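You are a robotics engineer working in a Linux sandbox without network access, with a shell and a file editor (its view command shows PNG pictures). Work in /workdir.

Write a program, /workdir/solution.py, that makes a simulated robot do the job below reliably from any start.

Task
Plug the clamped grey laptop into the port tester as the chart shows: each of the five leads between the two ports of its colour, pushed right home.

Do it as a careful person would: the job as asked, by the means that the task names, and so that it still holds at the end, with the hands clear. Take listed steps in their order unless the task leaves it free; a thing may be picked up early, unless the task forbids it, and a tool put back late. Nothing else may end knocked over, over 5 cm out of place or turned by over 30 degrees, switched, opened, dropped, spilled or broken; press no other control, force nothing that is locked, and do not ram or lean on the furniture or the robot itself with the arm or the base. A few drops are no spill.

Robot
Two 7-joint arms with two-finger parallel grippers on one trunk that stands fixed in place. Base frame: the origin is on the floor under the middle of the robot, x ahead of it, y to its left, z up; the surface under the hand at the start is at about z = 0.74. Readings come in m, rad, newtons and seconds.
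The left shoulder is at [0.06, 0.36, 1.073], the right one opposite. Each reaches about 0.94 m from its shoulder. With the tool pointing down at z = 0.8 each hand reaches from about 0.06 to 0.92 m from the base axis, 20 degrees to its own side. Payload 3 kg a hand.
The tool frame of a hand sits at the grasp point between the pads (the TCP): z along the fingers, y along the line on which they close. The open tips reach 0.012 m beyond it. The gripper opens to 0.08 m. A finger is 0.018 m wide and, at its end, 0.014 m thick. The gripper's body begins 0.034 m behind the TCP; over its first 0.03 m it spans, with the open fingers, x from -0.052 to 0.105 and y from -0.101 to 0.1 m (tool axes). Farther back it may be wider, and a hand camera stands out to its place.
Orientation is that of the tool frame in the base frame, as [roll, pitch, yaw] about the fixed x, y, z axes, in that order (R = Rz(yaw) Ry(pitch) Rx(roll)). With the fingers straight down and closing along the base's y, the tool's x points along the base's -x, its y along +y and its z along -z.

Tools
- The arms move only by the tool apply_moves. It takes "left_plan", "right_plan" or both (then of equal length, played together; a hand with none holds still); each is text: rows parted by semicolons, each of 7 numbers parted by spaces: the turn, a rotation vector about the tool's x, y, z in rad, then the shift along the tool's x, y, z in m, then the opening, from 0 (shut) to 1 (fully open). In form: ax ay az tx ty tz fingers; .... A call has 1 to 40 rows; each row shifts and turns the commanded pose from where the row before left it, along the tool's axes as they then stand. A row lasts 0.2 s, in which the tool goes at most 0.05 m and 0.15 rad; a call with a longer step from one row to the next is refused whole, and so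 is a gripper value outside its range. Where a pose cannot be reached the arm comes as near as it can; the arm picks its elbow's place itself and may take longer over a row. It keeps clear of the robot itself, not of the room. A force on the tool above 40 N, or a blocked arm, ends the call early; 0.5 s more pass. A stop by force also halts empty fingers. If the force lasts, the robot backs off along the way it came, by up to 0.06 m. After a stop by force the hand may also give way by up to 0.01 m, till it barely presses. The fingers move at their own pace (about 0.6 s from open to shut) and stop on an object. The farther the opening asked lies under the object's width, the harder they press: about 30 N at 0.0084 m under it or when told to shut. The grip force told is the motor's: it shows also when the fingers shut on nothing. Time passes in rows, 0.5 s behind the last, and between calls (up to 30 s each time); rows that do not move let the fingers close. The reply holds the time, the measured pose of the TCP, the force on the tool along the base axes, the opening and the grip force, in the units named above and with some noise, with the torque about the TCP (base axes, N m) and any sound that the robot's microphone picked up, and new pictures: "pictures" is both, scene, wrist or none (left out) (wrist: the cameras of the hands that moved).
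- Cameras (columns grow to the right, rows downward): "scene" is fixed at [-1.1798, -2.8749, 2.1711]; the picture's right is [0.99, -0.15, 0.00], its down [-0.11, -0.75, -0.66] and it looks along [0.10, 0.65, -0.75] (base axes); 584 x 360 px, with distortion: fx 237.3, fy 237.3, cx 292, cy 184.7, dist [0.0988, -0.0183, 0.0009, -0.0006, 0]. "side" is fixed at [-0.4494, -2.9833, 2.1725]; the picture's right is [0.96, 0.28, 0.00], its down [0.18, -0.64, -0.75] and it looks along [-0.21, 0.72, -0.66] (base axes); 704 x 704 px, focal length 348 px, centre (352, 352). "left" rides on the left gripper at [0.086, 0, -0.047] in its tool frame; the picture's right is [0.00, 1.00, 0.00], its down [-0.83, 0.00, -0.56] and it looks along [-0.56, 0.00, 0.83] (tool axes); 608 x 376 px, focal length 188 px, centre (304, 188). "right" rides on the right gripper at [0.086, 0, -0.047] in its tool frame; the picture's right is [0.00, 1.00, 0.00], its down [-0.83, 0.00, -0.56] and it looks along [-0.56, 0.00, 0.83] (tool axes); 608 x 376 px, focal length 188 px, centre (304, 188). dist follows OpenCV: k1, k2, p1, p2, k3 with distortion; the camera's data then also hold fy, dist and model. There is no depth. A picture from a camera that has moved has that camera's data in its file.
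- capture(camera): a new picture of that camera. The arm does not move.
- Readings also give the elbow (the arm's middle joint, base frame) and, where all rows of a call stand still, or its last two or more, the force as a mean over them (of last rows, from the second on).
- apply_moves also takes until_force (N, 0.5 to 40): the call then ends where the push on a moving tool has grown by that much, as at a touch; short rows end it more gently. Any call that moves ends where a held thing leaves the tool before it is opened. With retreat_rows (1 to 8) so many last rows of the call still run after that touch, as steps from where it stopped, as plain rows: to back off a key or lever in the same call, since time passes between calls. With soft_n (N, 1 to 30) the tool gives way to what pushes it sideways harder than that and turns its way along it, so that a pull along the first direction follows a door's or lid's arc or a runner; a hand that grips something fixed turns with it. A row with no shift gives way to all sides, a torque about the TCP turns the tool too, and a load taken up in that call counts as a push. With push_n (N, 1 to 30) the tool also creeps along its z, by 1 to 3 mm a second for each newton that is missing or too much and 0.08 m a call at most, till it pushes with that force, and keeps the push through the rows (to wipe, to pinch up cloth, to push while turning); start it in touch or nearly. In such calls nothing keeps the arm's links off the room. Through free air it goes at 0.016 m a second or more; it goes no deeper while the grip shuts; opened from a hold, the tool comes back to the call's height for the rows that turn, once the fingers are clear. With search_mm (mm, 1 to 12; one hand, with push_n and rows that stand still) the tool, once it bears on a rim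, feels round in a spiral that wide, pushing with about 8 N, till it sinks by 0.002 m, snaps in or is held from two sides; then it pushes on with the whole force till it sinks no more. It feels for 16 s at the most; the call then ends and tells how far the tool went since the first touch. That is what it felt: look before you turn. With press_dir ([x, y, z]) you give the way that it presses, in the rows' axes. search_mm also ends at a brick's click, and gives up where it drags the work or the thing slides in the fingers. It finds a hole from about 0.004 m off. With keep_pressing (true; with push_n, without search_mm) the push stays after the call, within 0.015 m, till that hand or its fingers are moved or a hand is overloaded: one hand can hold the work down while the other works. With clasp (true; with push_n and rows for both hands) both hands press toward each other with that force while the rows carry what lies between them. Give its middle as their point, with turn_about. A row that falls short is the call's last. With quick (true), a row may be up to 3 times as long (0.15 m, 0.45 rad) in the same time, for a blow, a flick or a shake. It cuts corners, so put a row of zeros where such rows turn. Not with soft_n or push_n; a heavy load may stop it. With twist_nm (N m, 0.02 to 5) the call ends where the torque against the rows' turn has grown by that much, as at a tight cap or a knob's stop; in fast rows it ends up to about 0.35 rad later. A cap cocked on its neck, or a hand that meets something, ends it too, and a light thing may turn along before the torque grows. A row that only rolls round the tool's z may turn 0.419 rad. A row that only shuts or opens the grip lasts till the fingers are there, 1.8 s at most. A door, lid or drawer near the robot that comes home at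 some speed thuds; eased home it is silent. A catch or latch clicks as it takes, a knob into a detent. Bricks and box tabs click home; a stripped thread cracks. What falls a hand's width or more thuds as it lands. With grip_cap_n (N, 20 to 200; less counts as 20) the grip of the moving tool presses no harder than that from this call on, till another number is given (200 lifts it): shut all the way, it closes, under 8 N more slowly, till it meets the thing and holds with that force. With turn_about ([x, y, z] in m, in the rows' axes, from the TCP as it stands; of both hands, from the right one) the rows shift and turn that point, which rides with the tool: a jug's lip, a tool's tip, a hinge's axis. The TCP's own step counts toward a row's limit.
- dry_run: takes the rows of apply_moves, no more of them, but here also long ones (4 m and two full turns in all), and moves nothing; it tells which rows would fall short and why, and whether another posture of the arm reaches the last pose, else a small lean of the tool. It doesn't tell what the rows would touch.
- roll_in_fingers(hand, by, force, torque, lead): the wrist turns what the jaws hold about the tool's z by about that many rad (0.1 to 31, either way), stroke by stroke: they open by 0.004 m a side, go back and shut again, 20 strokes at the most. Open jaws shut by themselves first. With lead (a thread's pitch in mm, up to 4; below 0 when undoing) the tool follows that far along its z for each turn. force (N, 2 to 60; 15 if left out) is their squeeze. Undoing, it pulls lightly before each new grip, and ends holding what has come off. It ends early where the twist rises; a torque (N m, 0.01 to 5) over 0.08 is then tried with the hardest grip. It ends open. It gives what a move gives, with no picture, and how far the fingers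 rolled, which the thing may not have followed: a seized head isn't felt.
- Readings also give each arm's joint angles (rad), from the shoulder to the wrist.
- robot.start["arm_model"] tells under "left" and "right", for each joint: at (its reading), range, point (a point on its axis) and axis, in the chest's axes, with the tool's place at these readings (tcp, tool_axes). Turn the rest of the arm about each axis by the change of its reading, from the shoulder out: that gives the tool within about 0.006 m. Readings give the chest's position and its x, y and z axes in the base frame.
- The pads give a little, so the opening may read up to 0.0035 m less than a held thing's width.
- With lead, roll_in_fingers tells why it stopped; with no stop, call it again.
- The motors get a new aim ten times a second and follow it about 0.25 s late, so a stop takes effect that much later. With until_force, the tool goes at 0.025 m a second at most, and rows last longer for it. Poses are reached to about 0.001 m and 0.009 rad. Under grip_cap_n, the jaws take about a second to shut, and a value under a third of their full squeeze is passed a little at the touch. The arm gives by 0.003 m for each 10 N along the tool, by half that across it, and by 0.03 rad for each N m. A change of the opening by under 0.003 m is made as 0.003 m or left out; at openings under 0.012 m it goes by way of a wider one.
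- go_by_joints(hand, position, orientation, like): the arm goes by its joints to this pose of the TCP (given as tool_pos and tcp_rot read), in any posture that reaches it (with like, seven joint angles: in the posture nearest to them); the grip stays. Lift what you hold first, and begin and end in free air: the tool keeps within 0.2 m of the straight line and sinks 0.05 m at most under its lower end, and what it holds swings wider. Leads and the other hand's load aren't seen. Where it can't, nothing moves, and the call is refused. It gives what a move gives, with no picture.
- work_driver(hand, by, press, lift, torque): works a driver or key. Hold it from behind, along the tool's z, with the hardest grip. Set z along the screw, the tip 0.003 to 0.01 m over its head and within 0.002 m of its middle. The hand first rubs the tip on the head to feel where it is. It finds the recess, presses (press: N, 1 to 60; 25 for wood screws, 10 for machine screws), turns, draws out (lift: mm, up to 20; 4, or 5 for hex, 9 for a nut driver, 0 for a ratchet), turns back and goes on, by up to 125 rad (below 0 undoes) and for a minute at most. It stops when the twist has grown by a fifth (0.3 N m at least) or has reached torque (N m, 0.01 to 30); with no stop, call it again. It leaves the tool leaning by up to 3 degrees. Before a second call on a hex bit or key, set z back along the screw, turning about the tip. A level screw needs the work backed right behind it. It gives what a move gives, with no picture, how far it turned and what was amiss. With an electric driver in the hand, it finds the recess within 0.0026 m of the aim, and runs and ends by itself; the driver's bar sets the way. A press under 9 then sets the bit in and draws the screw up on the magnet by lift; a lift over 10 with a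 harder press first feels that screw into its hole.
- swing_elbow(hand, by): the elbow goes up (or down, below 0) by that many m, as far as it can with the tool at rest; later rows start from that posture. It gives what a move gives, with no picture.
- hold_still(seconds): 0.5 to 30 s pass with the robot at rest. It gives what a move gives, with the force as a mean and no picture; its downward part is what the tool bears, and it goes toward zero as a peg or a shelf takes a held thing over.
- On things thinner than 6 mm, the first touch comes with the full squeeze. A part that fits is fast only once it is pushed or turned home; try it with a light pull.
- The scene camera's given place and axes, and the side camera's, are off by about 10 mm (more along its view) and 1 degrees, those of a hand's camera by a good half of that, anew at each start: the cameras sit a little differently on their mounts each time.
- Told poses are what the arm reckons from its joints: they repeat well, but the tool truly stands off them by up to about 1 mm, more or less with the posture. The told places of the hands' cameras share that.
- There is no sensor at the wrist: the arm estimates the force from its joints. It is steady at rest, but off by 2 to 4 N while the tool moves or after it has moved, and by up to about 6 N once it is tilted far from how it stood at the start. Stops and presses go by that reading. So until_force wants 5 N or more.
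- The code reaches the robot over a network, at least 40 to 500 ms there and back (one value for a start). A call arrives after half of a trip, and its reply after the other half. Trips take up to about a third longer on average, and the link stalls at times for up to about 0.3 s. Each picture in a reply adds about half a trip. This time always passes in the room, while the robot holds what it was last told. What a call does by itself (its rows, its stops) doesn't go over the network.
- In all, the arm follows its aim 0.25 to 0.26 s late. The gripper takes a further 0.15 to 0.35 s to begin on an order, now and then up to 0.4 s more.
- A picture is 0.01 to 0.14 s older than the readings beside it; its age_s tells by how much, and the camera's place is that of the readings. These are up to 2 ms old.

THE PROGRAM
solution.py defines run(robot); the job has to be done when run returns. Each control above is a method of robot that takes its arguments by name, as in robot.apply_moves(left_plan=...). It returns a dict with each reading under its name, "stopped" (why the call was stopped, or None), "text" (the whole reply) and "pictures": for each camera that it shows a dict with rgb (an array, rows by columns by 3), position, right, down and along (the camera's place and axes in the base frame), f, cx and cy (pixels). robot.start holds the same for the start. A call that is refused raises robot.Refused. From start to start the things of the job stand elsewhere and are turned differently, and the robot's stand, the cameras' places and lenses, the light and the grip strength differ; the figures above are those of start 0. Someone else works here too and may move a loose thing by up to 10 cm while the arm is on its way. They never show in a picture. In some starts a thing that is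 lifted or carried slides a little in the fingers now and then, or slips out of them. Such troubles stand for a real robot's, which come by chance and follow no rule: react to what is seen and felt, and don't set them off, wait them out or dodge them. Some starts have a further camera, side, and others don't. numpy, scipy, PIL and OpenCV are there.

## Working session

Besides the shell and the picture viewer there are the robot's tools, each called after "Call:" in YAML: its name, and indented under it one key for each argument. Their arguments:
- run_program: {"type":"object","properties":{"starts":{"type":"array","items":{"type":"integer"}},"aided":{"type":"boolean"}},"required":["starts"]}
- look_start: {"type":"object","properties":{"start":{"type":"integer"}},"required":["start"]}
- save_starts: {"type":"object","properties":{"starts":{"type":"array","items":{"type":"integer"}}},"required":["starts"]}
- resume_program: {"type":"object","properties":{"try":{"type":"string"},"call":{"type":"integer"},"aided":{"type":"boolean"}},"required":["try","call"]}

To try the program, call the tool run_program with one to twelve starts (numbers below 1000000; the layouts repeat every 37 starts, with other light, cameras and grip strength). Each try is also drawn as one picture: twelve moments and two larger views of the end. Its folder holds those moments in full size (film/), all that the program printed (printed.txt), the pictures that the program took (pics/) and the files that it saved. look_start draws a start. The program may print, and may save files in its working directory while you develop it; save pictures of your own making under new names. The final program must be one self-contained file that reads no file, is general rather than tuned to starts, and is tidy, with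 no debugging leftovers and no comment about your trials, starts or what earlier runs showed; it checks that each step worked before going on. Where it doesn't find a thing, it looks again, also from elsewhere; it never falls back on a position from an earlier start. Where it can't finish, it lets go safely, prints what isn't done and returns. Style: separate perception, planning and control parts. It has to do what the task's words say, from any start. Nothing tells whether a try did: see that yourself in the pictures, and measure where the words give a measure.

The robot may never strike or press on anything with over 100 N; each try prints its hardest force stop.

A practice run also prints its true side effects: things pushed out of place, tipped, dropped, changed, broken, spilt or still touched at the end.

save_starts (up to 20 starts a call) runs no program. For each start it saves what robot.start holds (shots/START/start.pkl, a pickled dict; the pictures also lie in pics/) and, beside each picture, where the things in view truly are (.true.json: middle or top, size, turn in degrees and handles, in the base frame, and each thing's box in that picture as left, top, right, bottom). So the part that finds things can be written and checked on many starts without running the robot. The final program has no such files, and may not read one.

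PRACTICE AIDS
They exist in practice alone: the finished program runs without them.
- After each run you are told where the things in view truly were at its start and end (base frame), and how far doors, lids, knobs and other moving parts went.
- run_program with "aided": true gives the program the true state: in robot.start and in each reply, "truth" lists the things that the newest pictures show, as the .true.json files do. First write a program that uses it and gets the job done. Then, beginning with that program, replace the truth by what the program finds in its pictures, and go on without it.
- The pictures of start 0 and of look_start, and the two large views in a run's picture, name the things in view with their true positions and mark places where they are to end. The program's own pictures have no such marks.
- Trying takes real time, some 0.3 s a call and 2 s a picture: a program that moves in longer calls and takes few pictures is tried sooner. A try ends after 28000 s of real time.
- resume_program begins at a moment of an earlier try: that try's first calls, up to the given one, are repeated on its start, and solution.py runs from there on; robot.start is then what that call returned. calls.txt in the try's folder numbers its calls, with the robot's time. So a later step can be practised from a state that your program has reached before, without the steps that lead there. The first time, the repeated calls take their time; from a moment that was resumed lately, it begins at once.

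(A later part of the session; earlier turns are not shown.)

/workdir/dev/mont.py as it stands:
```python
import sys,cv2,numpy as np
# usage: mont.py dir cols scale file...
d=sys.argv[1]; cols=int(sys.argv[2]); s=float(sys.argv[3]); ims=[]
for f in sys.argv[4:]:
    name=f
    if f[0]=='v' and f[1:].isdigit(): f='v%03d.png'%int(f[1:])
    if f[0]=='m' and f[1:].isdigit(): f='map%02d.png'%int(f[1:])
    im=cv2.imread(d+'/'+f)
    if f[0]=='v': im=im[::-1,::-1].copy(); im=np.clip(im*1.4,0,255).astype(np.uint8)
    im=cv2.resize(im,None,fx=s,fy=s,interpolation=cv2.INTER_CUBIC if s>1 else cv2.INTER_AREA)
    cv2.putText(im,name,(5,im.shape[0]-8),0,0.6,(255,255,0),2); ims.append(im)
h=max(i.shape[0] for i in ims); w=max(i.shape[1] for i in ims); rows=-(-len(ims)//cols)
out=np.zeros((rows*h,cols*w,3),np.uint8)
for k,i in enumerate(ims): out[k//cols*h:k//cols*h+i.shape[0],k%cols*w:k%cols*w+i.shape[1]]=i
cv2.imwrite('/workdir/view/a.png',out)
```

Call:
run_program:
  starts: [13,32,23,24,25,27,28,29,30,31,33,34]
  aided: true

```text
start 13: the program ran to its end; ended at 30 s after 29 calls; force stops 0; side effects: none; picture: runs/033_start13/film.png
truly, at the start (base frame, m): yellow power lead middle [0.581, 0.169, 0.743]; yellow power plug middle [0.662, 0.053, 0.745], turned -153.0 degrees; yellow power plug middle [0.628, 0.036, 0.745], turned -153.0 degrees; blue network lead middle [0.694, -0.125, 0.794]; blue network plug middle [0.683, -0.014, 0.747], turned 29.0 degrees; blue network plug middle [0.65, -0.032, 0.747], turned 29.0 degrees; red screen lead middle [0.452, 0.191, 0.743]; red screen plug middle [0.513, 0.065, 0.745], turned -162.0 degrees; red screen plug middle [0.476, 0.053, 0.745], turned -162.0 degrees; white data lead middle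 [0.547, -0.3, 0.743]; white data plug middle [0.492, -0.171, 0.745], turned 31.0 degrees; white data plug middle [0.459, -0.19, 0.745], turned 31.0 degrees; green sound lead middle [0.494, 0.133, 0.744]; green sound plug middle [0.564, 0.011, 0.745], turned -157.0 degrees; green sound plug middle [0.529, -0.004, 0.745], turned -157.0 degrees; port test chart middle [0.885, -0.235, 0.873], turned -91.0 degrees
truly, at the end (base frame, m): yellow power lead middle [0.581, 0.169, 0.743]; yellow power plug middle [0.662, 0.053, 0.745], turned -153.0 degrees; yellow power plug middle [0.628, 0.036, 0.745], turned -153.0 degrees; blue network lead middle [0.694, -0.125, 0.794]; blue network plug middle [0.683, -0.014, 0.747], turned 29.0 degrees; blue network plug middle [0.65, -0.032, 0.747], turned 29.0 degrees; red screen lead middle [0.452, 0.191, 0.743]; red screen plug middle [0.513, 0.065, 0.745], turned -162.0 degrees; red screen plug middle [0.476, 0.053, 0.745], turned -162.0 degrees; white data lead middle [0.547, -0.3, 0.743]; white data plug middle [0.492, -0.171, 0.745], turned 31.0 degrees; white data plug middle [0.459, -0.19, 0.745], turned 31.0 degrees; green sound lead middle [0.494, 0.133, 0.744]; green sound plug middle [0.564, 0.011, 0.745], turned -157.0 degrees; green sound plug middle [0.529, -0.004, 0.745], turned -157.0 degrees; port test chart middle [0.885, -0.235, 0.873], turned -91.0 degrees
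lution.py", line 1548, in next_step
    note('step', survey, list(leads.values()), step)
    ~~~~^^^^^^^^^^^^^^^^^^^^^^^^^^^^^^^^^^^^^^^^^^^^
  File "solution.py", line 1864, in note
    words += ['\n    ', step.action, p.colour + '~' * p.draped, 'LT'[step.device is job.devices[1]], g.side, 'at', (p.position - job.middle)[:2].round(3), 'head', round(np.degrees(p.heading)), 'pitch', round(np.degrees(p.pitch)), 'z', round((g.pose.position[2] - job.middle[2]) * 1000),
                                                ~~~~^~~~~~~~~~
TypeError: can't multiply sequence by non-int of type 'numpy.bool'

start 32: the program ran to its end; ended at 27 s after 29 calls; force stops 0; side effects: none; picture: runs/033_start32/film.png
truly, at the start (base frame, m): yellow power lead middle [0.457, 0.131, 0.746]; yellow power plug middle [0.567, 0.034, 0.746], turned -132.0 degrees; yellow power plug middle [0.527, 0.018, 0.747], turned -136.0 degrees; blue network lead middle [0.723, -0.083, 0.806]; blue network plug middle [0.649, -0.009, 0.747], turned 34.0 degrees; blue network plug middle [0.617, -0.03, 0.747], turned 34.0 degrees; red screen lead middle [0.525, 0.067, 0.743]; red screen plug middle [0.463, -0.058, 0.745], turned 147.0 degrees; red screen plug middle [0.431, -0.038, 0.745], turned 145.0 degrees; white data lead middle [0.466, -0.27, 0.743]; white data plug middle [0.461, -0.13, 0.745], turned 10.0 degrees; green sound lead middle [0.398, 0.246, 0.743]; port test chart middle [0.847, -0.225, 0.873], turned -90.0 degrees
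truly, at the end (base frame, m): yellow power lead middle [0.457, 0.131, 0.746]; yellow power plug middle [0.567, 0.034, 0.746], turned -132.0 degrees; yellow power plug middle [0.527, 0.018, 0.747], turned -136.0 degrees; blue network lead middle [0.723, -0.083, 0.806]; blue network plug middle [0.649, -0.009, 0.747], turned 34.0 degrees; blue network plug middle [0.617, -0.03, 0.747], turned 34.0 degrees; red screen lead middle [0.525, 0.067, 0.743]; red screen plug middle [0.463, -0.058, 0.745], turned 147.0 degrees; red screen plug middle [0.431, -0.038, 0.745], turned 145.0 degrees; white data lead middle [0.466, -0.27, 0.743]; white data plug middle [0.461, -0.13, 0.745], turned 10.0 degrees; white data plug middle [0.423, -0.136, 0.745], turned 10.0 degrees; green sound lead middle [0.398, 0.246, 0.743]; green sound plug middle [0.387, 0.103, 0.745], turned 168.0 degrees; green sound plug middle [0.35, 0.112, 0.745], turned 168.0 degrees; port test chart middle [0.847, -0.225, 0.873], turned -90.0 degrees
lution.py", line 1548, in next_step
    note('step', survey, list(leads.values()), step)
    ~~~~^^^^^^^^^^^^^^^^^^^^^^^^^^^^^^^^^^^^^^^^^^^^
  File "solution.py", line 1864, in note
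    words += ['\n    ', step.action, p.colour + '~' * p.draped, 'LT'[step.device is job.devices[1]], g.side, 'at', (p.position - job.middle)[:2].round(3), 'head', round(np.degrees(p.heading)), 'pitch', round(np.degrees(p.pitch)), 'z', round((g.pose.position[2] - job.middle[2]) * 1000),
                                                ~~~~^~~~~~~~~~
TypeError: can't multiply sequence by non-int of type 'numpy.bool'

start 23: the program ran to its end; ended at 788 s after 359 calls; force stops 0; side effects: none; picture: runs/033_start23/film.png
truly, at the start (base frame, m): yellow power lead middle [0.472, 0.31, 0.743]; yellow power plug middle [0.561, 0.195, 0.745], turned -150.0 degrees; yellow power plug middle [0.533, 0.19, 0.745], turned -144.0 degrees; blue network lead middle [0.523, -0.024, 0.743]; blue network plug middle [0.622, 0.078, 0.747], turned -36.0 degrees; blue network plug middle [0.592, 0.101, 0.747], turned -36.0 degrees; red screen lead middle [0.442, 0.184, 0.743]; red screen plug middle [0.466, 0.047, 0.745], turned -180.0 degrees; red screen plug middle [0.428, 0.044, 0.745], turned 179.0 degrees; white data lead middle [0.427, -0.19, 0.743]; port test chart middle [0.84, -0.126, 0.873], turned -91.0 degrees
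truly, at the end (base frame, m): yellow power lead middle [0.389, 0.359, 0.743]; yellow power plug middle [0.477, 0.337, 0.745], turned -151.0 degrees; yellow power plug middle [0.508, 0.234, 0.745], turned -142.0 degrees; blue network lead middle [0.515, 0.114, 0.766]; blue network plug middle [0.616, 0.004, 0.792], turned -89.0 degrees; blue network plug middle [0.616, 0.268, 0.792], turned -89.0 degrees; red screen lead middle [0.55, 0.034, 0.776]; red screen plug middle [0.613, -0.163, 0.793], turned 90.0 degrees; red screen plug middle [0.613, 0.226, 0.792], turned -90.0 degrees; white data lead middle [0.427, -0.19, 0.743]; white data plug middle [0.405, -0.051, 0.745], turned 17.0 degrees; white data plug middle [0.369, -0.062, 0.745], turned 17.0 degrees; green sound lead middle [0.496, 0.011, 0.767]; green sound plug middle [0.617, 0.142, 0.792], turned -90.0 degrees; green sound plug middle [0.617, -0.122, 0.792], turned -90.0 degrees; port test chart middle [0.84, -0.126, 0.873], turned -91.0 degrees
lution.py", line 1548, in next_step
    note('step', survey, list(leads.values()), step)
    ~~~~^^^^^^^^^^^^^^^^^^^^^^^^^^^^^^^^^^^^^^^^^^^^
  File "solution.py", line 1864, in note
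    words += ['\n    ', step.action, p.colour + '~' * p.draped, 'LT'[step.device is job.devices[1]], g.side, 'at', (p.position - job.middle)[:2].round(3), 'head', round(np.degrees(p.heading)), 'pitch', round(np.degrees(p.pitch)), 'z', round((g.pose.position[2] - job.middle[2]) * 1000),
                                                ~~~~^~~~~~~~~~
TypeError: can't multiply sequence by non-int of type 'numpy.bool'

start 24: the program ran to its end; ended at 570 s after 297 calls; force stops 0; side effects: none; picture: runs/033_start24/film.png
truly, at the start (base frame, m): yellow power lead middle [0.596, 0.259, 0.743]; yellow power plug middle [0.643, 0.126, 0.745], turned -168.0 degrees; yellow power plug middle [0.606, 0.118, 0.745], turned -168.0 degrees; blue network lead middle [0.561, -0.222, 0.743]; blue network plug middle [0.589, -0.079, 0.747], turned -7.0 degrees; blue network plug middle [0.563, -0.084, 0.747], turned -5.0 degrees; red screen lead middle [0.417, 0.305, 0.743]; red screen plug middle [0.516, 0.201, 0.745], turned -147.0 degrees; red screen plug middle [0.482, 0.184, 0.745], turned -148.0 degrees; white data lead middle [0.506, -0.088, 0.743]; white data plug middle [0.516, 0.052, 0.745], turned 4.0 degrees; white data plug middle [0.478, 0.051, 0.745], turned 6.0 degrees; green sound lead middle [0.355, 0.324, 0.73]; green sound plug middle [0.426, 0.206, 0.745], turned -144.0 degrees; green sound plug middle [0.392, 0.187, 0.745], turned 118.0 degrees
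truly, at the end (base frame, m): yellow power lead middle [0.564, 0.137, 0.766]; yellow power plug middle [0.664, 0.31, 0.792], turned -90.0 degrees; yellow power plug middle [0.664, -0.038, 0.792], turned -90.0 degrees; blue network lead middle [0.545, 0.134, 0.766]; blue network plug middle [0.666, 0.004, 0.792], turned -89.0 degrees; blue network plug middle [0.666, 0.268, 0.792], turned -89.0 degrees; red screen lead middle [0.404, 0.326, 0.742]; red screen plug middle [0.499, 0.259, 0.745], turned -150.0 degrees; red screen plug middle [0.482, 0.184, 0.745], turned -147.0 degrees; white data lead middle [0.57, 0.051, 0.783]; white data plug middle [0.663, -0.078, 0.793], turned -94.0 degrees; white data plug middle [0.663, 0.184, 0.792], turned -89.0 degrees; green sound lead middle [0.356, 0.324, 0.73]; green sound plug middle [0.426, 0.206, 0.745], turned -142.0 degrees; port test chart middle [0.897, -0.125, 0.873], turned -90.0 degrees
lution.py", line 1548, in next_step
    note('step', survey, list(leads.values()), step)
    ~~~~^^^^^^^^^^^^^^^^^^^^^^^^^^^^^^^^^^^^^^^^^^^^
  File "solution.py", line 1864, in note
    words += ['\n    ', step.action, p.colour + '~' * p.draped, 'LT'[step.device is job.devices[1]], g.side, 'at', (p.position - job.middle)[:2].round(3), 'head', round(np.degrees(p.heading)), 'pitch', round(np.degrees(p.pitch)), 'z', round((g.pose.position[2] - job.middle[2]) * 1000),
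                                                ~~~~^~~~~~~~~~
TypeError: can't multiply sequence by non-int of type 'numpy.bool'

start 25: the program ran to its end; ended at 858 s after 417 calls; force stops 0; side effects: none; picture: runs/033_start25/film.png
truly, at the start (base frame, m): yellow power lead middle [0.571, 0.126, 0.743]; yellow power plug middle [0.587, -0.014, 0.745], turned 179.0 degrees; yellow power plug middle [0.549, -0.013, 0.745], turned 179.0 degrees; blue network lead middle [0.567, -0.326, 0.743]; blue network plug middle [0.54, -0.186, 0.747], turned 19.0 degrees; blue network plug middle [0.504, -0.198, 0.747], turned 19.0 degrees; red screen lead middle [0.492, 0.169, 0.743]; red screen plug middle [0.46, 0.032, 0.745], turned 159.0 degrees; red screen plug middle [0.424, 0.045, 0.745], turned 159.0 degrees; white data lead middle [0.384, -0.202, 0.743]; white data plug middle [0.459, -0.083, 0.745], turned -24.0 degrees; white data plug middle [0.425, -0.067, 0.745], turned -24.0 degrees; green sound plug middle [0.371, -0.001, 0.745], turned -174.0 degrees; port test chart middle [0.841, -0.232, 0.873], turned -90.0 degrees
truly, at the end (base frame, m): yellow power lead middle [0.539, 0.041, 0.773]; yellow power plug middle [0.613, 0.21, 0.792], turned -89.0 degrees; yellow power plug middle [0.614, -0.138, 0.792], turned 90.0 degrees; blue network lead middle [0.369, -0.292, 0.743]; blue network plug middle [0.499, -0.241, 0.747], turned -42.0 degrees; blue network plug middle [0.476, -0.21, 0.747], turned -83.0 degrees; red screen lead middle [0.548, -0.07, 0.785]; red screen plug middle [0.613, -0.264, 0.791], turned -91.0 degrees; red screen plug middle [0.613, 0.126, 0.792], turned -88.0 degrees; white data lead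 middle [0.495, -0.048, 0.763]; white data plug middle [0.614, -0.18, 0.792], turned -90.0 degrees; white data plug middle [0.613, 0.084, 0.792], turned -88.0 degrees; green sound lead middle [0.495, -0.088, 0.77]; green sound plug middle [0.617, 0.042, 0.792], turned -90.0 degrees; green sound plug middle [0.617, -0.222, 0.792], turned -90.0 degrees; port test chart middle [0.841, -0.232, 0.873], turned -90.0 degrees
lution.py", line 1548, in next_step
    note('step', survey, list(leads.values()), step)
    ~~~~^^^^^^^^^^^^^^^^^^^^^^^^^^^^^^^^^^^^^^^^^^^^
  File "solution.py", line 1864, in note
    words += ['\n    ', step.action, p.colour + '~' * p.draped, 'LT'[step.device is job.devices[1]], g.side, 'at', (p.position - job.middle)[:2].round(3), 'head', round(np.degrees(p.heading)), 'pitch', round(np.degrees(p.pitch)), 'z', round((g.pose.position[2] - job.middle[2]) * 1000),
                                                ~~~~^~~~~~~~~~
TypeError: can't multiply sequence by non-int of type 'numpy.bool'

start 27: the program ran to its end; ended at 136 s after 82 calls; force stops 0; side effects: none; picture: runs/033_start27/film.png
truly, at the start (base frame, m): yellow power lead middle [0.631, 0.229, 0.743]; yellow power plug middle [0.668, 0.094, 0.745], turned -173.0 degrees; yellow power plug middle [0.63, 0.089, 0.745], turned -173.0 degrees; blue network lead middle [0.689, -0.101, 0.743]; blue network plug middle [0.724, 0.033, 0.747], turned 32.0 degrees; blue network plug middle [0.691, 0.013, 0.747], turned 32.0 degrees; red screen lead middle [0.532, 0.277, 0.743]; red screen plug middle [0.57, 0.136, 0.745], turned -168.0 degrees; red screen plug middle [0.532, 0.143, 0.745], turned -170.0 degrees; white data lead middle [0.516, -0.188, 0.743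]; white data plug middle [0.513, -0.047, 0.745], turned 9.0 degrees; white data plug middle [0.475, -0.053, 0.745], turned 9.0 degrees; green sound lead middle [0.468, 0.233, 0.742]; green sound plug middle [0.477, 0.092, 0.745], turned 177.0 degrees; green sound plug middle [0.437, 0.092, 0.745], turned 174.0 degrees; port test chart middle [0.936, -0.181, 0.873], turned -91.0 degrees
truly, at the end (base frame, m): yellow power lead middle [0.614, 0.086, 0.768]; yellow power plug middle [0.714, 0.26, 0.792], turned -90.0 degrees; yellow power plug middle [0.714, -0.088, 0.792], turned -90.0 degrees; blue network lead middle [0.689, -0.101, 0.743]; blue network plug middle [0.724, 0.033, 0.747], turned 32.0 degrees; blue network plug middle [0.691, 0.013, 0.747], turned 32.0 degrees; red screen lead middle [0.532, 0.277, 0.743]; red screen plug middle [0.57, 0.136, 0.745], turned -167.0 degrees; red screen plug middle [0.532, 0.143, 0.745], turned -170.0 degrees; white data lead middle [0.516, -0.188, 0.743]; white data plug middle [0.513, -0.047, 0.745], turned 9.0 degrees; white data plug middle [0.475, -0.053, 0.745], turned 9.0 degrees; green sound lead middle [0.468, 0.233, 0.743]; green sound plug middle [0.477, 0.092, 0.745], turned 177.0 degrees; port test chart middle [0.936, -0.181, 0.873], turned -91.0 degrees
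lution.py", line 1548, in next_step
    note('step', survey, list(leads.values()), step)
    ~~~~^^^^^^^^^^^^^^^^^^^^^^^^^^^^^^^^^^^^^^^^^^^^
  File "solution.py", line 1864, in note
    words += ['\n    ', step.action, p.colour + '~' * p.draped, 'LT'[step.device is job.devices[1]], g.side, 'at', (p.position - job.middle)[:2].round(3), 'head', round(np.degrees(p.heading)), 'pitch', round(np.degrees(p.pitch)), 'z', round((g.pose.position[2] - job.middle[2]) * 1000),
                                                ~~~~^~~~~~~~~~
TypeError: can't multiply sequence by non-int of type 'numpy.bool'

start 28: the program ran to its end; ended at 1104 s after 474 calls; force stops 0; side effects: none; picture: runs/033_start28/film.png
truly, at the start (base frame, m): yellow power lead middle [0.605, 0.244, 0.743]; yellow power plug middle [0.624, 0.101, 0.745], turned -174.0 degrees; yellow power plug middle [0.589, 0.108, 0.745], turned 178.0 degrees; blue network lead middle [0.61, -0.13, 0.743]; blue network plug middle [0.637, 0.012, 0.747], turned 15.0 degrees; blue network plug middle [0.6, 0.002, 0.747], turned 16.0 degrees; red screen lead middle [0.552, 0.248, 0.743]; red screen plug middle [0.542, 0.108, 0.745], turned 173.0 degrees; red screen plug middle [0.505, 0.116, 0.745], turned 169.0 degrees; white data lead middle [0.47, -0.157, 0.743]; white data plug middle [0.509, -0.021, 0.745], turned -8.0 degrees; white data plug middle [0.471, -0.016, 0.745], turned -8.0 degrees; green sound lead middle [0.392, 0.233, 0.742]; green sound plug middle [0.436, 0.097, 0.745], turned -169.0 degrees; green sound plug middle [0.399, 0.091, 0.745], turned -169.0 degrees
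truly, at the end (base frame, m): yellow power lead middle [0.566, 0.137, 0.764]; yellow power plug middle [0.664, 0.31, 0.792], turned -90.0 degrees; yellow power plug middle [0.664, -0.038, 0.792], turned -90.0 degrees; blue network lead middle [0.583, 0.153, 0.789]; blue network plug middle [0.666, 0.005, 0.792], turned -92.0 degrees; blue network plug middle [0.666, 0.268, 0.792], turned -89.0 degrees; red screen lead middle [0.58, 0.031, 0.77]; red screen plug middle [0.663, 0.226, 0.792], turned -90.0 degrees; red screen plug middle [0.663, -0.164, 0.792], turned -90.0 degrees; white data lead middle [0.544, 0.052, 0.765]; white data plug middle [0.663, -0.08, 0.791], turned -91.0 degrees; white data plug middle [0.663, 0.184, 0.792], turned -90.0 degrees; green sound lead middle [0.546, 0.01, 0.767]; green sound plug middle [0.667, 0.142, 0.792], turned -90.0 degrees; green sound plug middle [0.667, -0.122, 0.792], turned -90.0 degrees

start 29: the program ran to its end; ended at 478 s after 204 calls; force stops 0; side effects: none; picture: runs/033_start29/film.png
truly, at the start (base frame, m): yellow power lead middle [0.531, 0.19, 0.745]; yellow power plug middle [0.54, 0.05, 0.745], turned 175.0 degrees; yellow power plug middle [0.501, 0.052, 0.745], turned 173.0 degrees; blue network lead middle [0.533, -0.263, 0.744]; blue network plug middle [0.511, -0.122, 0.747], turned 16.0 degrees; blue network plug middle [0.475, -0.133, 0.747], turned 17.0 degrees; red screen lead middle [0.511, 0.089, 0.744]; red screen plug middle [0.511, -0.049, 0.745], turned -178.0 degrees; red screen plug middle [0.474, -0.046, 0.745], turned 171.0 degrees; white data lead middle [0.469, -0.244, 0.743]; white data plug middle [0.417, -0.115, 0.745], turned 22.0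 degrees; port test chart middle [0.797, -0.225, 0.873], turned -90.0 degrees
truly, at the end (base frame, m): yellow power lead middle [0.291, 0.011, 0.744]; yellow power plug middle [0.406, -0.037, 0.746], turned 83.0 degrees; yellow power plug middle [0.416, -0.064, 0.746], turned 50.0 degrees; blue network lead middle [0.534, -0.267, 0.744]; blue network plug middle [0.511, -0.122, 0.747], turned 16.0 degrees; blue network plug middle [0.475, -0.141, 0.747], turned 17.0 degrees; red screen lead middle [0.485, -0.067, 0.768]; red screen plug middle [0.563, 0.126, 0.792], turned -89.0 degrees; red screen plug middle [0.564, -0.263, 0.792], turned -90.0 degrees; white data lead middle [0.475, -0.238, 0.743]; white data plug middle [0.452, -0.094, 0.745], turned 15.0 degrees; white data plug middle [0.382, -0.131, 0.745], turned 33.0 degrees; green sound lead middle [0.323, 0.18, 0.743]; green sound plug middle [0.328, 0.037, 0.745], turned -178.0 degrees; port test chart middle [0.797, -0.225, 0.873], turned -90.0 degrees
lution.py", line 1548, in next_step
    note('step', survey, list(leads.values()), step)
    ~~~~^^^^^^^^^^^^^^^^^^^^^^^^^^^^^^^^^^^^^^^^^^^^
  File "solution.py", line 1864, in note
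    words += ['\n    ', step.action, p.colour + '~' * p.draped, 'LT'[step.device is job.devices[1]], g.side, 'at', (p.position - job.middle)[:2].round(3), 'head', round(np.degrees(p.heading)), 'pitch', round(np.degrees(p.pitch)), 'z', round((g.pose.position[2] - job.middle[2]) * 1000),
                                                ~~~~^~~~~~~~~~
TypeError: can't multiply sequence by non-int of type 'numpy.bool'

start 30: the program ran to its end; ended at 313 s after 136 calls; force stops 0; side effects: none; picture: runs/033_start30/film.png
truly, at the start (base frame, m): yellow power lead middle [0.694, 0.254, 0.743]; yellow power plug middle [0.661, 0.117, 0.745], turned 159.0 degrees; yellow power plug middle [0.625, 0.131, 0.745], turned 159.0 degrees; blue network lead middle [0.672, -0.27, 0.743]; blue network plug middle [0.62, -0.138, 0.747], turned 29.0 degrees; blue network plug middle [0.587, -0.156, 0.747], turned 29.0 degrees; red screen lead middle [0.565, 0.279, 0.743]; red screen plug middle [0.561, 0.138, 0.745], turned 171.0 degrees; red screen plug middle [0.523, 0.144, 0.745], turned 171.0 degrees; white data lead middle [0.465, -0.291, 0.743]; white data plug middle [0.512, -0.158, 0.745], turned -12.0 degrees; white data plug middle [0.474, -0.151, 0.745], turned -12.0 degrees; green sound lead middle [0.392, 0.164, 0.729]; green sound plug middle [0.474, 0.051, 0.745], turned -150.0 degrees; green sound plug middle [0.442, 0.032, 0.745], turned -151.0 degrees; port test chart middle [0.944, -0.177, 0.873], turned -89.0 degrees
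truly, at the end (base frame, m): yellow power lead middle [0.615, 0.086, 0.767]; yellow power plug middle [0.714, 0.26, 0.792], turned -90.0 degrees; yellow power plug middle [0.714, -0.088, 0.792], turned -90.0 degrees; blue network lead middle [0.672, -0.27, 0.743]; blue network plug middle [0.62, -0.138, 0.747], turned 29.0 degrees; blue network plug middle [0.587, -0.156, 0.747], turned 29.0 degrees; red screen lead middle [0.565, 0.279, 0.743]; red screen plug middle [0.561, 0.138, 0.745], turned 171.0 degrees; red screen plug middle [0.523, 0.144, 0.745], turned 171.0 degrees; white data lead middle [0.594, 0.001, 0.766]; white data plug middle [0.713, -0.13, 0.792], turned -90.0 degrees; white data plug middle [0.713, 0.134, 0.792], turned -90.0 degrees; green sound lead middle [0.395, 0.162, 0.721]; green sound plug middle [0.468, 0.047, 0.745], turned -150.0 degrees; port test chart middle [0.944, -0.177, 0.873], turned -89.0 degrees
lution.py", line 1548, in next_step
    note('step', survey, list(leads.values()), step)
    ~~~~^^^^^^^^^^^^^^^^^^^^^^^^^^^^^^^^^^^^^^^^^^^^
  File "solution.py", line 1864, in note
    words += ['\n    ', step.action, p.colour + '~' * p.draped, 'LT'[step.device is job.devices[1]], g.side, 'at', (p.position - job.middle)[:2].round(3), 'head', round(np.degrees(p.heading)), 'pitch', round(np.degrees(p.pitch)), 'z', round((g.pose.position[2] - job.middle[2]) * 1000),
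                                                ~~~~^~~~~~~~~~
TypeError: can't multiply sequence by non-int of type 'numpy.bool'

start 31: the program ran to its end; ended at 434 s after 224 calls; force stops 0; side effects: none; picture: runs/033_start31/film.png
truly, at the start (base frame, m): yellow power lead middle [0.632, 0.172, 0.744]; yellow power plug middle [0.671, 0.035, 0.745], turned -173.0 degrees; yellow power plug middle [0.632, 0.033, 0.745], turned -175.0 degrees; blue network lead middle [0.668, -0.273, 0.743]; blue network plug middle [0.687, -0.132, 0.747], turned 0.0 degrees; blue network plug middle [0.649, -0.132, 0.747], turned 0.0 degrees; red screen lead middle [0.532, 0.135, 0.744]; red screen plug middle [0.582, 0.005, 0.745], turned -169.0 degrees; red screen plug middle [0.544, -0.006, 0.745], turned -166.0 degrees; white data lead middle [0.545, -0.238, 0.743]; white data plug middle [0.512, -0.101, 0.745], turned 21.0 degrees; white data plug middle [0.477, -0.115, 0.745], turned 21.0 degrees; green sound lead middle [0.555, 0.139, 0.744]; green sound plug middle [0.489, 0.013, 0.745], turned 152.0 degrees; green sound plug middle [0.461, 0.032, 0.745], turned 146.0 degrees
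truly, at the end (base frame, m): yellow power lead middle [0.613, 0.036, 0.77]; yellow power plug middle [0.713, 0.21, 0.791], turned -90.0 degrees; yellow power plug middle [0.714, -0.138, 0.792], turned -90.0 degrees; blue network lead middle [0.668, -0.273, 0.743]; blue network plug middle [0.687, -0.132, 0.747], turned 0.0 degrees; blue network plug middle [0.649, -0.132, 0.747], turned 0.0 degrees; red screen lead middle [0.484, 0.08, 0.745]; red screen plug middle [0.585, 0.013, 0.745], turned -163.0 degrees; red screen plug middle [0.577, -0.04, 0.745], turned -127.0 degrees; white data lead middle [0.545, -0.238, 0.743]; white data plug middle [0.512, -0.101, 0.745], turned 21.0 degrees; white data plug middle [0.477, -0.115, 0.745], turned 21.0 degrees; green sound lead middle [0.559, 0.131, 0.744]; green sound plug middle [0.506, -0.007, 0.746], turned 156.0 degrees; green sound plug middle [0.461, 0.031, 0.745], turned 149.0 degrees; port test chart middle [0.942, -0.24, 0.873], turned -92.0 degrees
lution.py", line 1548, in next_step
    note('step', survey, list(leads.values()), step)
    ~~~~^^^^^^^^^^^^^^^^^^^^^^^^^^^^^^^^^^^^^^^^^^^^
  File "solution.py", line 1864, in note
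    words += ['\n    ', step.action, p.colour + '~' * p.draped, 'LT'[step.device is job.devices[1]], g.side, 'at', (p.position - job.middle)[:2].round(3), 'head', round(np.degrees(p.heading)), 'pitch', round(np.degrees(p.pitch)), 'z', round((g.pose.position[2] - job.middle[2]) * 1000),
                                                ~~~~^~~~~~~~~~
TypeError: can't multiply sequence by non-int of type 'numpy.bool'

start 33: the program ran to its end; ended at 23 s after 28 calls; force stops 0; side effects: none; picture: runs/033_start33/film.png
truly, at the start (base frame, m): yellow power lead middle [0.74, 0.158, 0.743]; yellow power plug middle [0.7, 0.023, 0.745], turned 156.0 degrees; yellow power plug middle [0.666, 0.039, 0.745], turned 156.0 degrees; blue network lead middle [0.642, -0.201, 0.743]; blue network plug middle [0.713, -0.078, 0.747], turned -23.0 degrees; blue network plug middle [0.678, -0.063, 0.747], turned -22.0 degrees; red screen lead middle [0.504, 0.087, 0.744]; red screen plug middle [0.514, -0.054, 0.745], turned 178.0 degrees; red screen plug middle [0.479, -0.049, 0.745], turned 180.0 degrees; white data lead middle [0.503, -0.287, 0.742]; white data plug middle [0.59, -0.176, 0.745], turned -30.0 degrees; white data plug middle [0.557, -0.157, 0.745], turned -30.0 degrees; green sound lead middle [0.526, 0.076, 0.744]; green sound plug middle [0.604, -0.041, 0.745], turned -162.0 degrees; green sound plug middle [0.571, -0.062, 0.745], turned -151.0 degrees
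truly, at the end (base frame, m): yellow power lead middle [0.74, 0.158, 0.743]; yellow power plug middle [0.7, 0.023, 0.745], turned 156.0 degrees; yellow power plug middle [0.666, 0.039, 0.745], turned 156.0 degrees; blue network lead middle [0.642, -0.201, 0.743]; blue network plug middle [0.713, -0.078, 0.747], turned -23.0 degrees; blue network plug middle [0.678, -0.063, 0.747], turned -22.0 degrees; red screen lead middle [0.504, 0.087, 0.744]; red screen plug middle [0.514, -0.054, 0.745], turned 178.0 degrees; white data lead middle [0.503, -0.287, 0.742]; white data plug middle [0.59, -0.176, 0.745], turned -30.0 degrees; white data plug middle [0.557, -0.157, 0.745], turned -30.0 degrees; green sound lead middle [0.526, 0.076, 0.744]; green sound plug middle [0.604, -0.041, 0.745], turned -162.0 degrees; green sound plug middle [0.571, -0.062, 0.745], turned -151.0 degrees; port test chart middle [0.987, -0.229, 0.873], turned -91.0 degrees
lution.py", line 1548, in next_step
    note('step', survey, list(leads.values()), step)
    ~~~~^^^^^^^^^^^^^^^^^^^^^^^^^^^^^^^^^^^^^^^^^^^^
  File "solution.py", line 1864, in note
    words += ['\n    ', step.action, p.colour + '~' * p.draped, 'LT'[step.device is job.devices[1]], g.side, 'at', (p.position - job.middle)[:2].round(3), 'head', round(np.degrees(p.heading)), 'pitch', round(np.degrees(p.pitch)), 'z', round((g.pose.position[2] - job.middle[2]) * 1000),
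                                                ~~~~^~~~~~~~~~
TypeError: can't multiply sequence by non-int of type 'numpy.bool'

start 34: the program ran to its end; ended at 733 s after 325 calls; force stops 0; side effects: none; picture: runs/033_start34/film.png
truly, at the start (base frame, m): yellow power lead middle [0.648, 0.188, 0.743]; yellow power plug middle [0.664, 0.048, 0.745], turned 179.0 degrees; yellow power plug middle [0.626, 0.049, 0.745], turned 179.0 degrees; blue network lead middle [0.697, -0.294, 0.743]; blue network plug middle [0.653, -0.157, 0.747], turned 31.0 degrees; blue network plug middle [0.621, -0.177, 0.747], turned 31.0 degrees; red screen lead middle [0.517, 0.088, 0.745]; red screen plug middle [0.555, -0.039, 0.745], turned -155.0 degrees; red screen plug middle [0.521, -0.055, 0.745], turned -155.0 degrees; white data lead middle [0.61, -0.307, 0.743]; white data plug middle [0.552, -0.179, 0.745], turned 32.0 degrees; white data plug middle [0.52, -0.199, 0.745], turned 32.0 degrees; green sound lead middle [0.515, 0.215, 0.742]; green sound plug middle [0.481, 0.076, 0.745], turned 159.0 degrees; green sound plug middle [0.446, 0.09, 0.745], turned 159.0 degrees
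truly, at the end (base frame, m): yellow power lead middle [0.616, 0.037, 0.765]; yellow power plug middle [0.714, 0.21, 0.792], turned -89.0 degrees; yellow power plug middle [0.714, -0.138, 0.792], turned -91.0 degrees; blue network lead middle [0.593, 0.042, 0.765]; blue network plug middle [0.716, -0.096, 0.792], turned -91.0 degrees; blue network plug middle [0.716, 0.168, 0.792], turned -89.0 degrees; red screen lead middle [0.485, 0.071, 0.743]; red screen plug middle [0.547, 0.027, 0.748], turned 171.0 degrees; red screen plug middle [0.561, -0.079, 0.745], turned -111.0 degrees; white data lead middle [0.61, -0.307, 0.743]; white data plug middle [0.552, -0.179, 0.745], turned 32.0 degrees; white data plug middle [0.521, -0.197, 0.745], turned 31.0 degrees; green sound lead middle [0.596, -0.09, 0.767]; green sound plug middle [0.717, 0.042, 0.792], turned -90.0 degrees; green sound plug middle [0.717, -0.222, 0.792], turned -90.0 degrees; port test chart middle [0.939, -0.234, 0.873], turned -89.0 degrees
lution.py", line 1548, in next_step
    note('step', survey, list(leads.values()), step)
    ~~~~^^^^^^^^^^^^^^^^^^^^^^^^^^^^^^^^^^^^^^^^^^^^
  File "solution.py", line 1864, in note
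    words += ['\n    ', step.action, p.colour + '~' * p.draped, 'LT'[step.device is job.devices[1]], g.side, 'at', (p.position - job.middle)[:2].round(3), 'head', round(np.degrees(p.heading)), 'pitch', round(np.degrees(p.pitch)), 'z', round((g.pose.position[2] - job.middle[2]) * 1000),
                                                ~~~~^~~~~~~~~~
TypeError: can't multiply sequence by non-int of type 'numpy.bool'
```

```bash
cd /workdir; sed -i "s/'~' \* p.draped/'~' * bool(p.draped)/" dev/debug.py; python3 dev/brief.py runs/033_start{23,25,28,29,31,34} 2>&1 | sed 's/<gaps[^>]*>//g; s/<[^>]*solution.*//; s/<(most.*//' | cut -c1-200; grep -h ELB runs/033*/log.txt | head
```

```text
== runs/033_start23
 1 v18 n10 inse blu L l [-.037 .028] h53 y62 t0 c2.0 q0.97 g14.2 sear! OK
 2 v28 n9 drag blu T l [-.004 .005] h44 y18 t15 c3.1 g3.0 OK
 3 v35 n9 inse blu T l [-.078 -.048] h2 y2 t0 c0.0 q0.95 g14.2 sear! OK
 5 v49 n7 drag yel L l [-.067 .124] h-60 y-46 t0 c3.5 g3.1 OK
 7 v60 n7 drag red L l [-.188 .062] h-69 y-57 t0 c5.6 g3.2 OK
 8 v67 n8 drag red L r [-.191 .067] h-45 y135 t0 c3.6 g3.1 OK
 9 v74 n8 inse red L l [-.237 .142] h-65 y-65 t0 c3.9 q0.97 g20.2 sear! OK
10 v84 n7 drag red T l [-.145 -.018] h-75 y-81 t0 c4.5 g3.0 OK
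11 v91 n7 inse red T r [-.121 .033] h-26 y-26 t0 c1.6 q0.98 g20.2 sear(p17 @-8,-0,-8) TURN sear! OK
12 v107 n6 inse gre L l [-.254 -.026] h-78 y-78 t0 c0.1 q0.98 g8.8 sear! OK
13 v117 n5 inse gre T l [-.291 -.034] h-83 y-83 t0 c0.2 q0.96 g9.0 sear! OK 
== runs/033_start25
 1 v18 n10 inse yel L l [-.041 .014] h-91 y-91 t0 c0.2 q0.96 g11.1 sear! OK
 2 v28 n9 inse yel T l [-.099 .024] h-92 y-101 t0 c0.4 q0.91 g10.9(p2) sear! OK
 3 v38 n8 inse whi L r [-.201 -.041] h65 y65 t0 c2.1 q0.97 g16.1 sear! OK
 4 v48 n7 inse whi T r [-.158 -.054] h15 y15 t0 c0.1 q0.92 g16.2 sear! OK
 6 v62 n6 drag red T r [-.203 .073] h-110 y56 t0 c3.3 g3.2 OK
 7 v69 n6 inse red L l [-.196 .139] h-49 y-49 t0 c0.2 q0.97 g20.3 sear! OK
 8 v79 n5 drag red T r [-.168 .06] h-110 y55 t0 c5.0 g2.7 OK
 9 v86 n5 park red T r [-.21 .117] h-90 y90 t0 c2.0 q0.98 g20.3 OK
11 v98 n5 park red T r [-.212 .094] h-88 y92 t.3 c2.3 q0.97 g20.1 OK
12 v106 n5 inse red T r [-.212 .067] h-78 y-56 t0 c4.2 q0.97 g20.1 sear! OK
13 v116 n4 drag blu T r [-.086 -.161] h108 y93 t15 c4.6 g2.7 OK
15 v127 n2 drag blu T r [-.302 -.312] h-158 y33 t0 c6.2 g3.2 OK
16 v134 n4 inse gre L l [-.255 .026] h-84 y-84 t0 c0.3 q0.98 g9.0 sear! OK
17 v144 n3 inse gre T r [-.287 .022] h-83 y-47 t0 c0.7 q0.97 g9.2 sear! OK 
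== runs/033_start28
 1 v18 n10 inse yel T l [-.089 .038] h-91 y-100 t0 c2.1 q0.92 g11.1 sear! OK
 2 v28 n9 inse yel L l [-.051 .023] h-118 y-100 t0 c0.6 q0.96 g11.1 sear! OK
 3 v38 n8 drag red T l [-.16 .053] h-96 y-92 t0 c5.2 g2.4 OK
 4 v45 n8 inse red L l [-.137 .044] h-88 y-105 t0 c3.4 q0.92 H4 g20.4(p-1) sear! OK
 5 v55 n7 drag red T l [-.148 -.024] h-65 y-49 t0 c4.0 g2.4 OK
 6 v62 n7 drag red T l [-.174 .016] h-46 y-52 t0 c3.1 g2.7 OK
 7 v69 n7 inse red T r [-.206 .086] h-51 y-51 t0 c3.0 q0.98 g20.1 sear! OK
 8 v79 n6 drag blu L r [-.079 -.073] h105 y69 t0 c5.2 g3.0 OK
 9 v86 n6 inse whi T r [-.168 -.096] h82 y82 t0 c0.3 q0.96 g16.2 sear(p2 @-2,0,0) regr(p4 @-2,0,-1) firm! OK
10 v98 n5 inse whi L l [-.206 -.09] h76 y61 t0 c2.1 q0.94 g16.2 sear(p-5 @-1,-2,4) regr(p-4 @-2,-2,3) firm! <caught [-3.2 1.6 1.5] [-0.8 11.1 5.9]> <shed left 1> OK
11 v111 n4 inse gre L l [-.24 .019] h-67 y-67 t0 c2.6 q0.98 g9.0 sear! OK
12 v121 n3 inse gre T l [-.278 .017] h-80 y-80 t0 c1.0 q0.96 g9.0 sear! OK
13 v131 n2 drag blu T r [-.12 -.166] h90 y50 t0 c4.8 g3.0 OK
15 v142 n2 drag blu T l [-.152 -.191] h66 y-117 t0 c5.5 g2.4 OK
16 v149 n2 inse blu T l [-.136 -.17] h70 y34 t15 c2.5 q0.96 g14.1 sear! OK
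17 v159 n1 inse blu L l [-.165 -.16] h6 y51 t15 c2.5 q0.86 g14.1 sear! <caught [-2.1 -4 -1.7] [-1.6 19.2 20.6]> <shed left -1> OK  
== runs/033_start29
 1 v18 n10 drag red T r [-.104 -.02] h-99 y82 t0 c5.2 g2.7 OK
 2 v25 n10 inse red T r [-.122 -.005] h-63 y-63 t0 c1.3 q0.97 g20.1 sear! OK
 4 v39 n9 drag red L r [-.062 -.037] h-120 y61 t0 c7.1 g2.7(p-6) OK
 6 v50 n7 inse red L l [-.031 -.056] h0 y9 t15 c1.5 q0.98 H16 g20.1(p1) sear! OK
 8 v64 n6 drag yel L l [-.162 .061] h-66 y-66 t0 c5.3 g3.1(p-3) OK
10 v75 n7 drag yel T r [-.102 -.045] h-76 y106 t0 c4.9 g2.7 OK 
== runs/033_start31
 1 v18 n10 inse yel T r [-.096 .061] h-84 y-48 t.3 c1.2 q0.96 g11.2 sear! OK
 2 v28 n9 inse yel L l [-.053 .056] h-9 y0 t.3 c0.3 q0.96 g11.1 sear! OK
 3 v38 n8 drag red T l [-.178 .023] h-71 y-70 t0 c3.8 g2.7 OK
 4 v45 n8 drag red T l [-.171 .008] h-46 y-66 t0 c3.9 g2.9 OK
 5 v52 n8 drag red T l [-.18 .017] h-45 y-66 t0 c4.2 g2.7 OK
 6 v59 n8 drag red L l [-.145 .032] h-74 y-54 t0 c4.9 g2.7 OK
 7 v66 n8 drag red T l [-.181 .017] h-43 y-70 t0 c5.0 g2.6 OK
 8 v73 n8 drag red L l [-.145 .033] h-68 y-41 t0 c5.2 g2.5 OK 
== runs/033_start34
 1 v18 n10 inse yel T r [-.1 .078] h-91 y-64 t15 c1.8 q0.97 g10.9 sear! OK
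 2 v28 n9 inse yel L l [-.055 .073] h12 y3 t15 c0.3 q0.96 g10.9 sear! OK
 3 v38 n8 park blu L r [-.107 -.15] h121 y85 t0 c3.5 q0.98 g14.0 OK
 4 v46 n8 inse blu L l [-.144 -.09] h71 y53 t0 c0.9 q0.97 g14.0(p-5) sear(p17 @-8,-1,-6) regr(p6 @-10,-1,-2) firm(p5 @-6,-1,-2) behi(p2 @-4,-1,-1) rock! OK
 5 v60 n7 drag blu T r [-.068 -.118] h-16 y-22 t0 c3.5 g2.6 OK
 6 v67 n7 inse blu T r [-.129 -.113] h-19 y-19 t0 c1.0 q0.99 g14.0 sear! OK
 7 v77 n6 drag red L l [-.172 -.013] h-65 y-74 t0 c4.9 g3.1 OK
 8 v84 n6 inse gre L l [-.246 .1] h-106 y-97 t0 c2.7 q0.97 g8.6 sear! OK
 9 v94 n5 park gre T r [-.279 .117] h-112 y68 t0 c3.7 q0.86 g8.8 OK
10 v102 n5 inse gre T r [-.271 .11] h-98 y-53 t0 c3.2 q0.92 g9.1 sear! OK
11 v112 n4 drag red T l [-.199 .012] h-77 y-87 t0 c4.6 g2.6(p1) OK 
```

```bash
cd /workdir; grep -h caught runs/033*/log.txt; python3 dev/mont.py runs/033_start31 3 0.8 m03 m04 m05 m06 m07 m08; cp view/a.png /tmp/a1.png; python3 dev/mont.py runs/033_start28 3 0.8 $(grep -h caught runs/033_start28/log.txt | awk '{print $NF}') m07; cat > dev/stack.py <<'EOF'
import cv2,numpy as np,sys
ims=[cv2.imread(f) for f in sys.argv[1:]];w=max(i.shape[1] for i in ims)
cv2.imwrite('/workdir/view/a.png',np.vstack([cv2.copyMakeBorder(x,0,0,0,w-x.shape[1],0) for x in ims]))
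EOF
python3 dev/stack.py /tmp/a1.png view/a.png
```

```text
 650.3 caught [-3.2 1.6 1.5] [-0.8 11.1 5.9] v104
1053.7 caught [-2.1 -4 -1.7] [-1.6 19.2 20.6] v163
```

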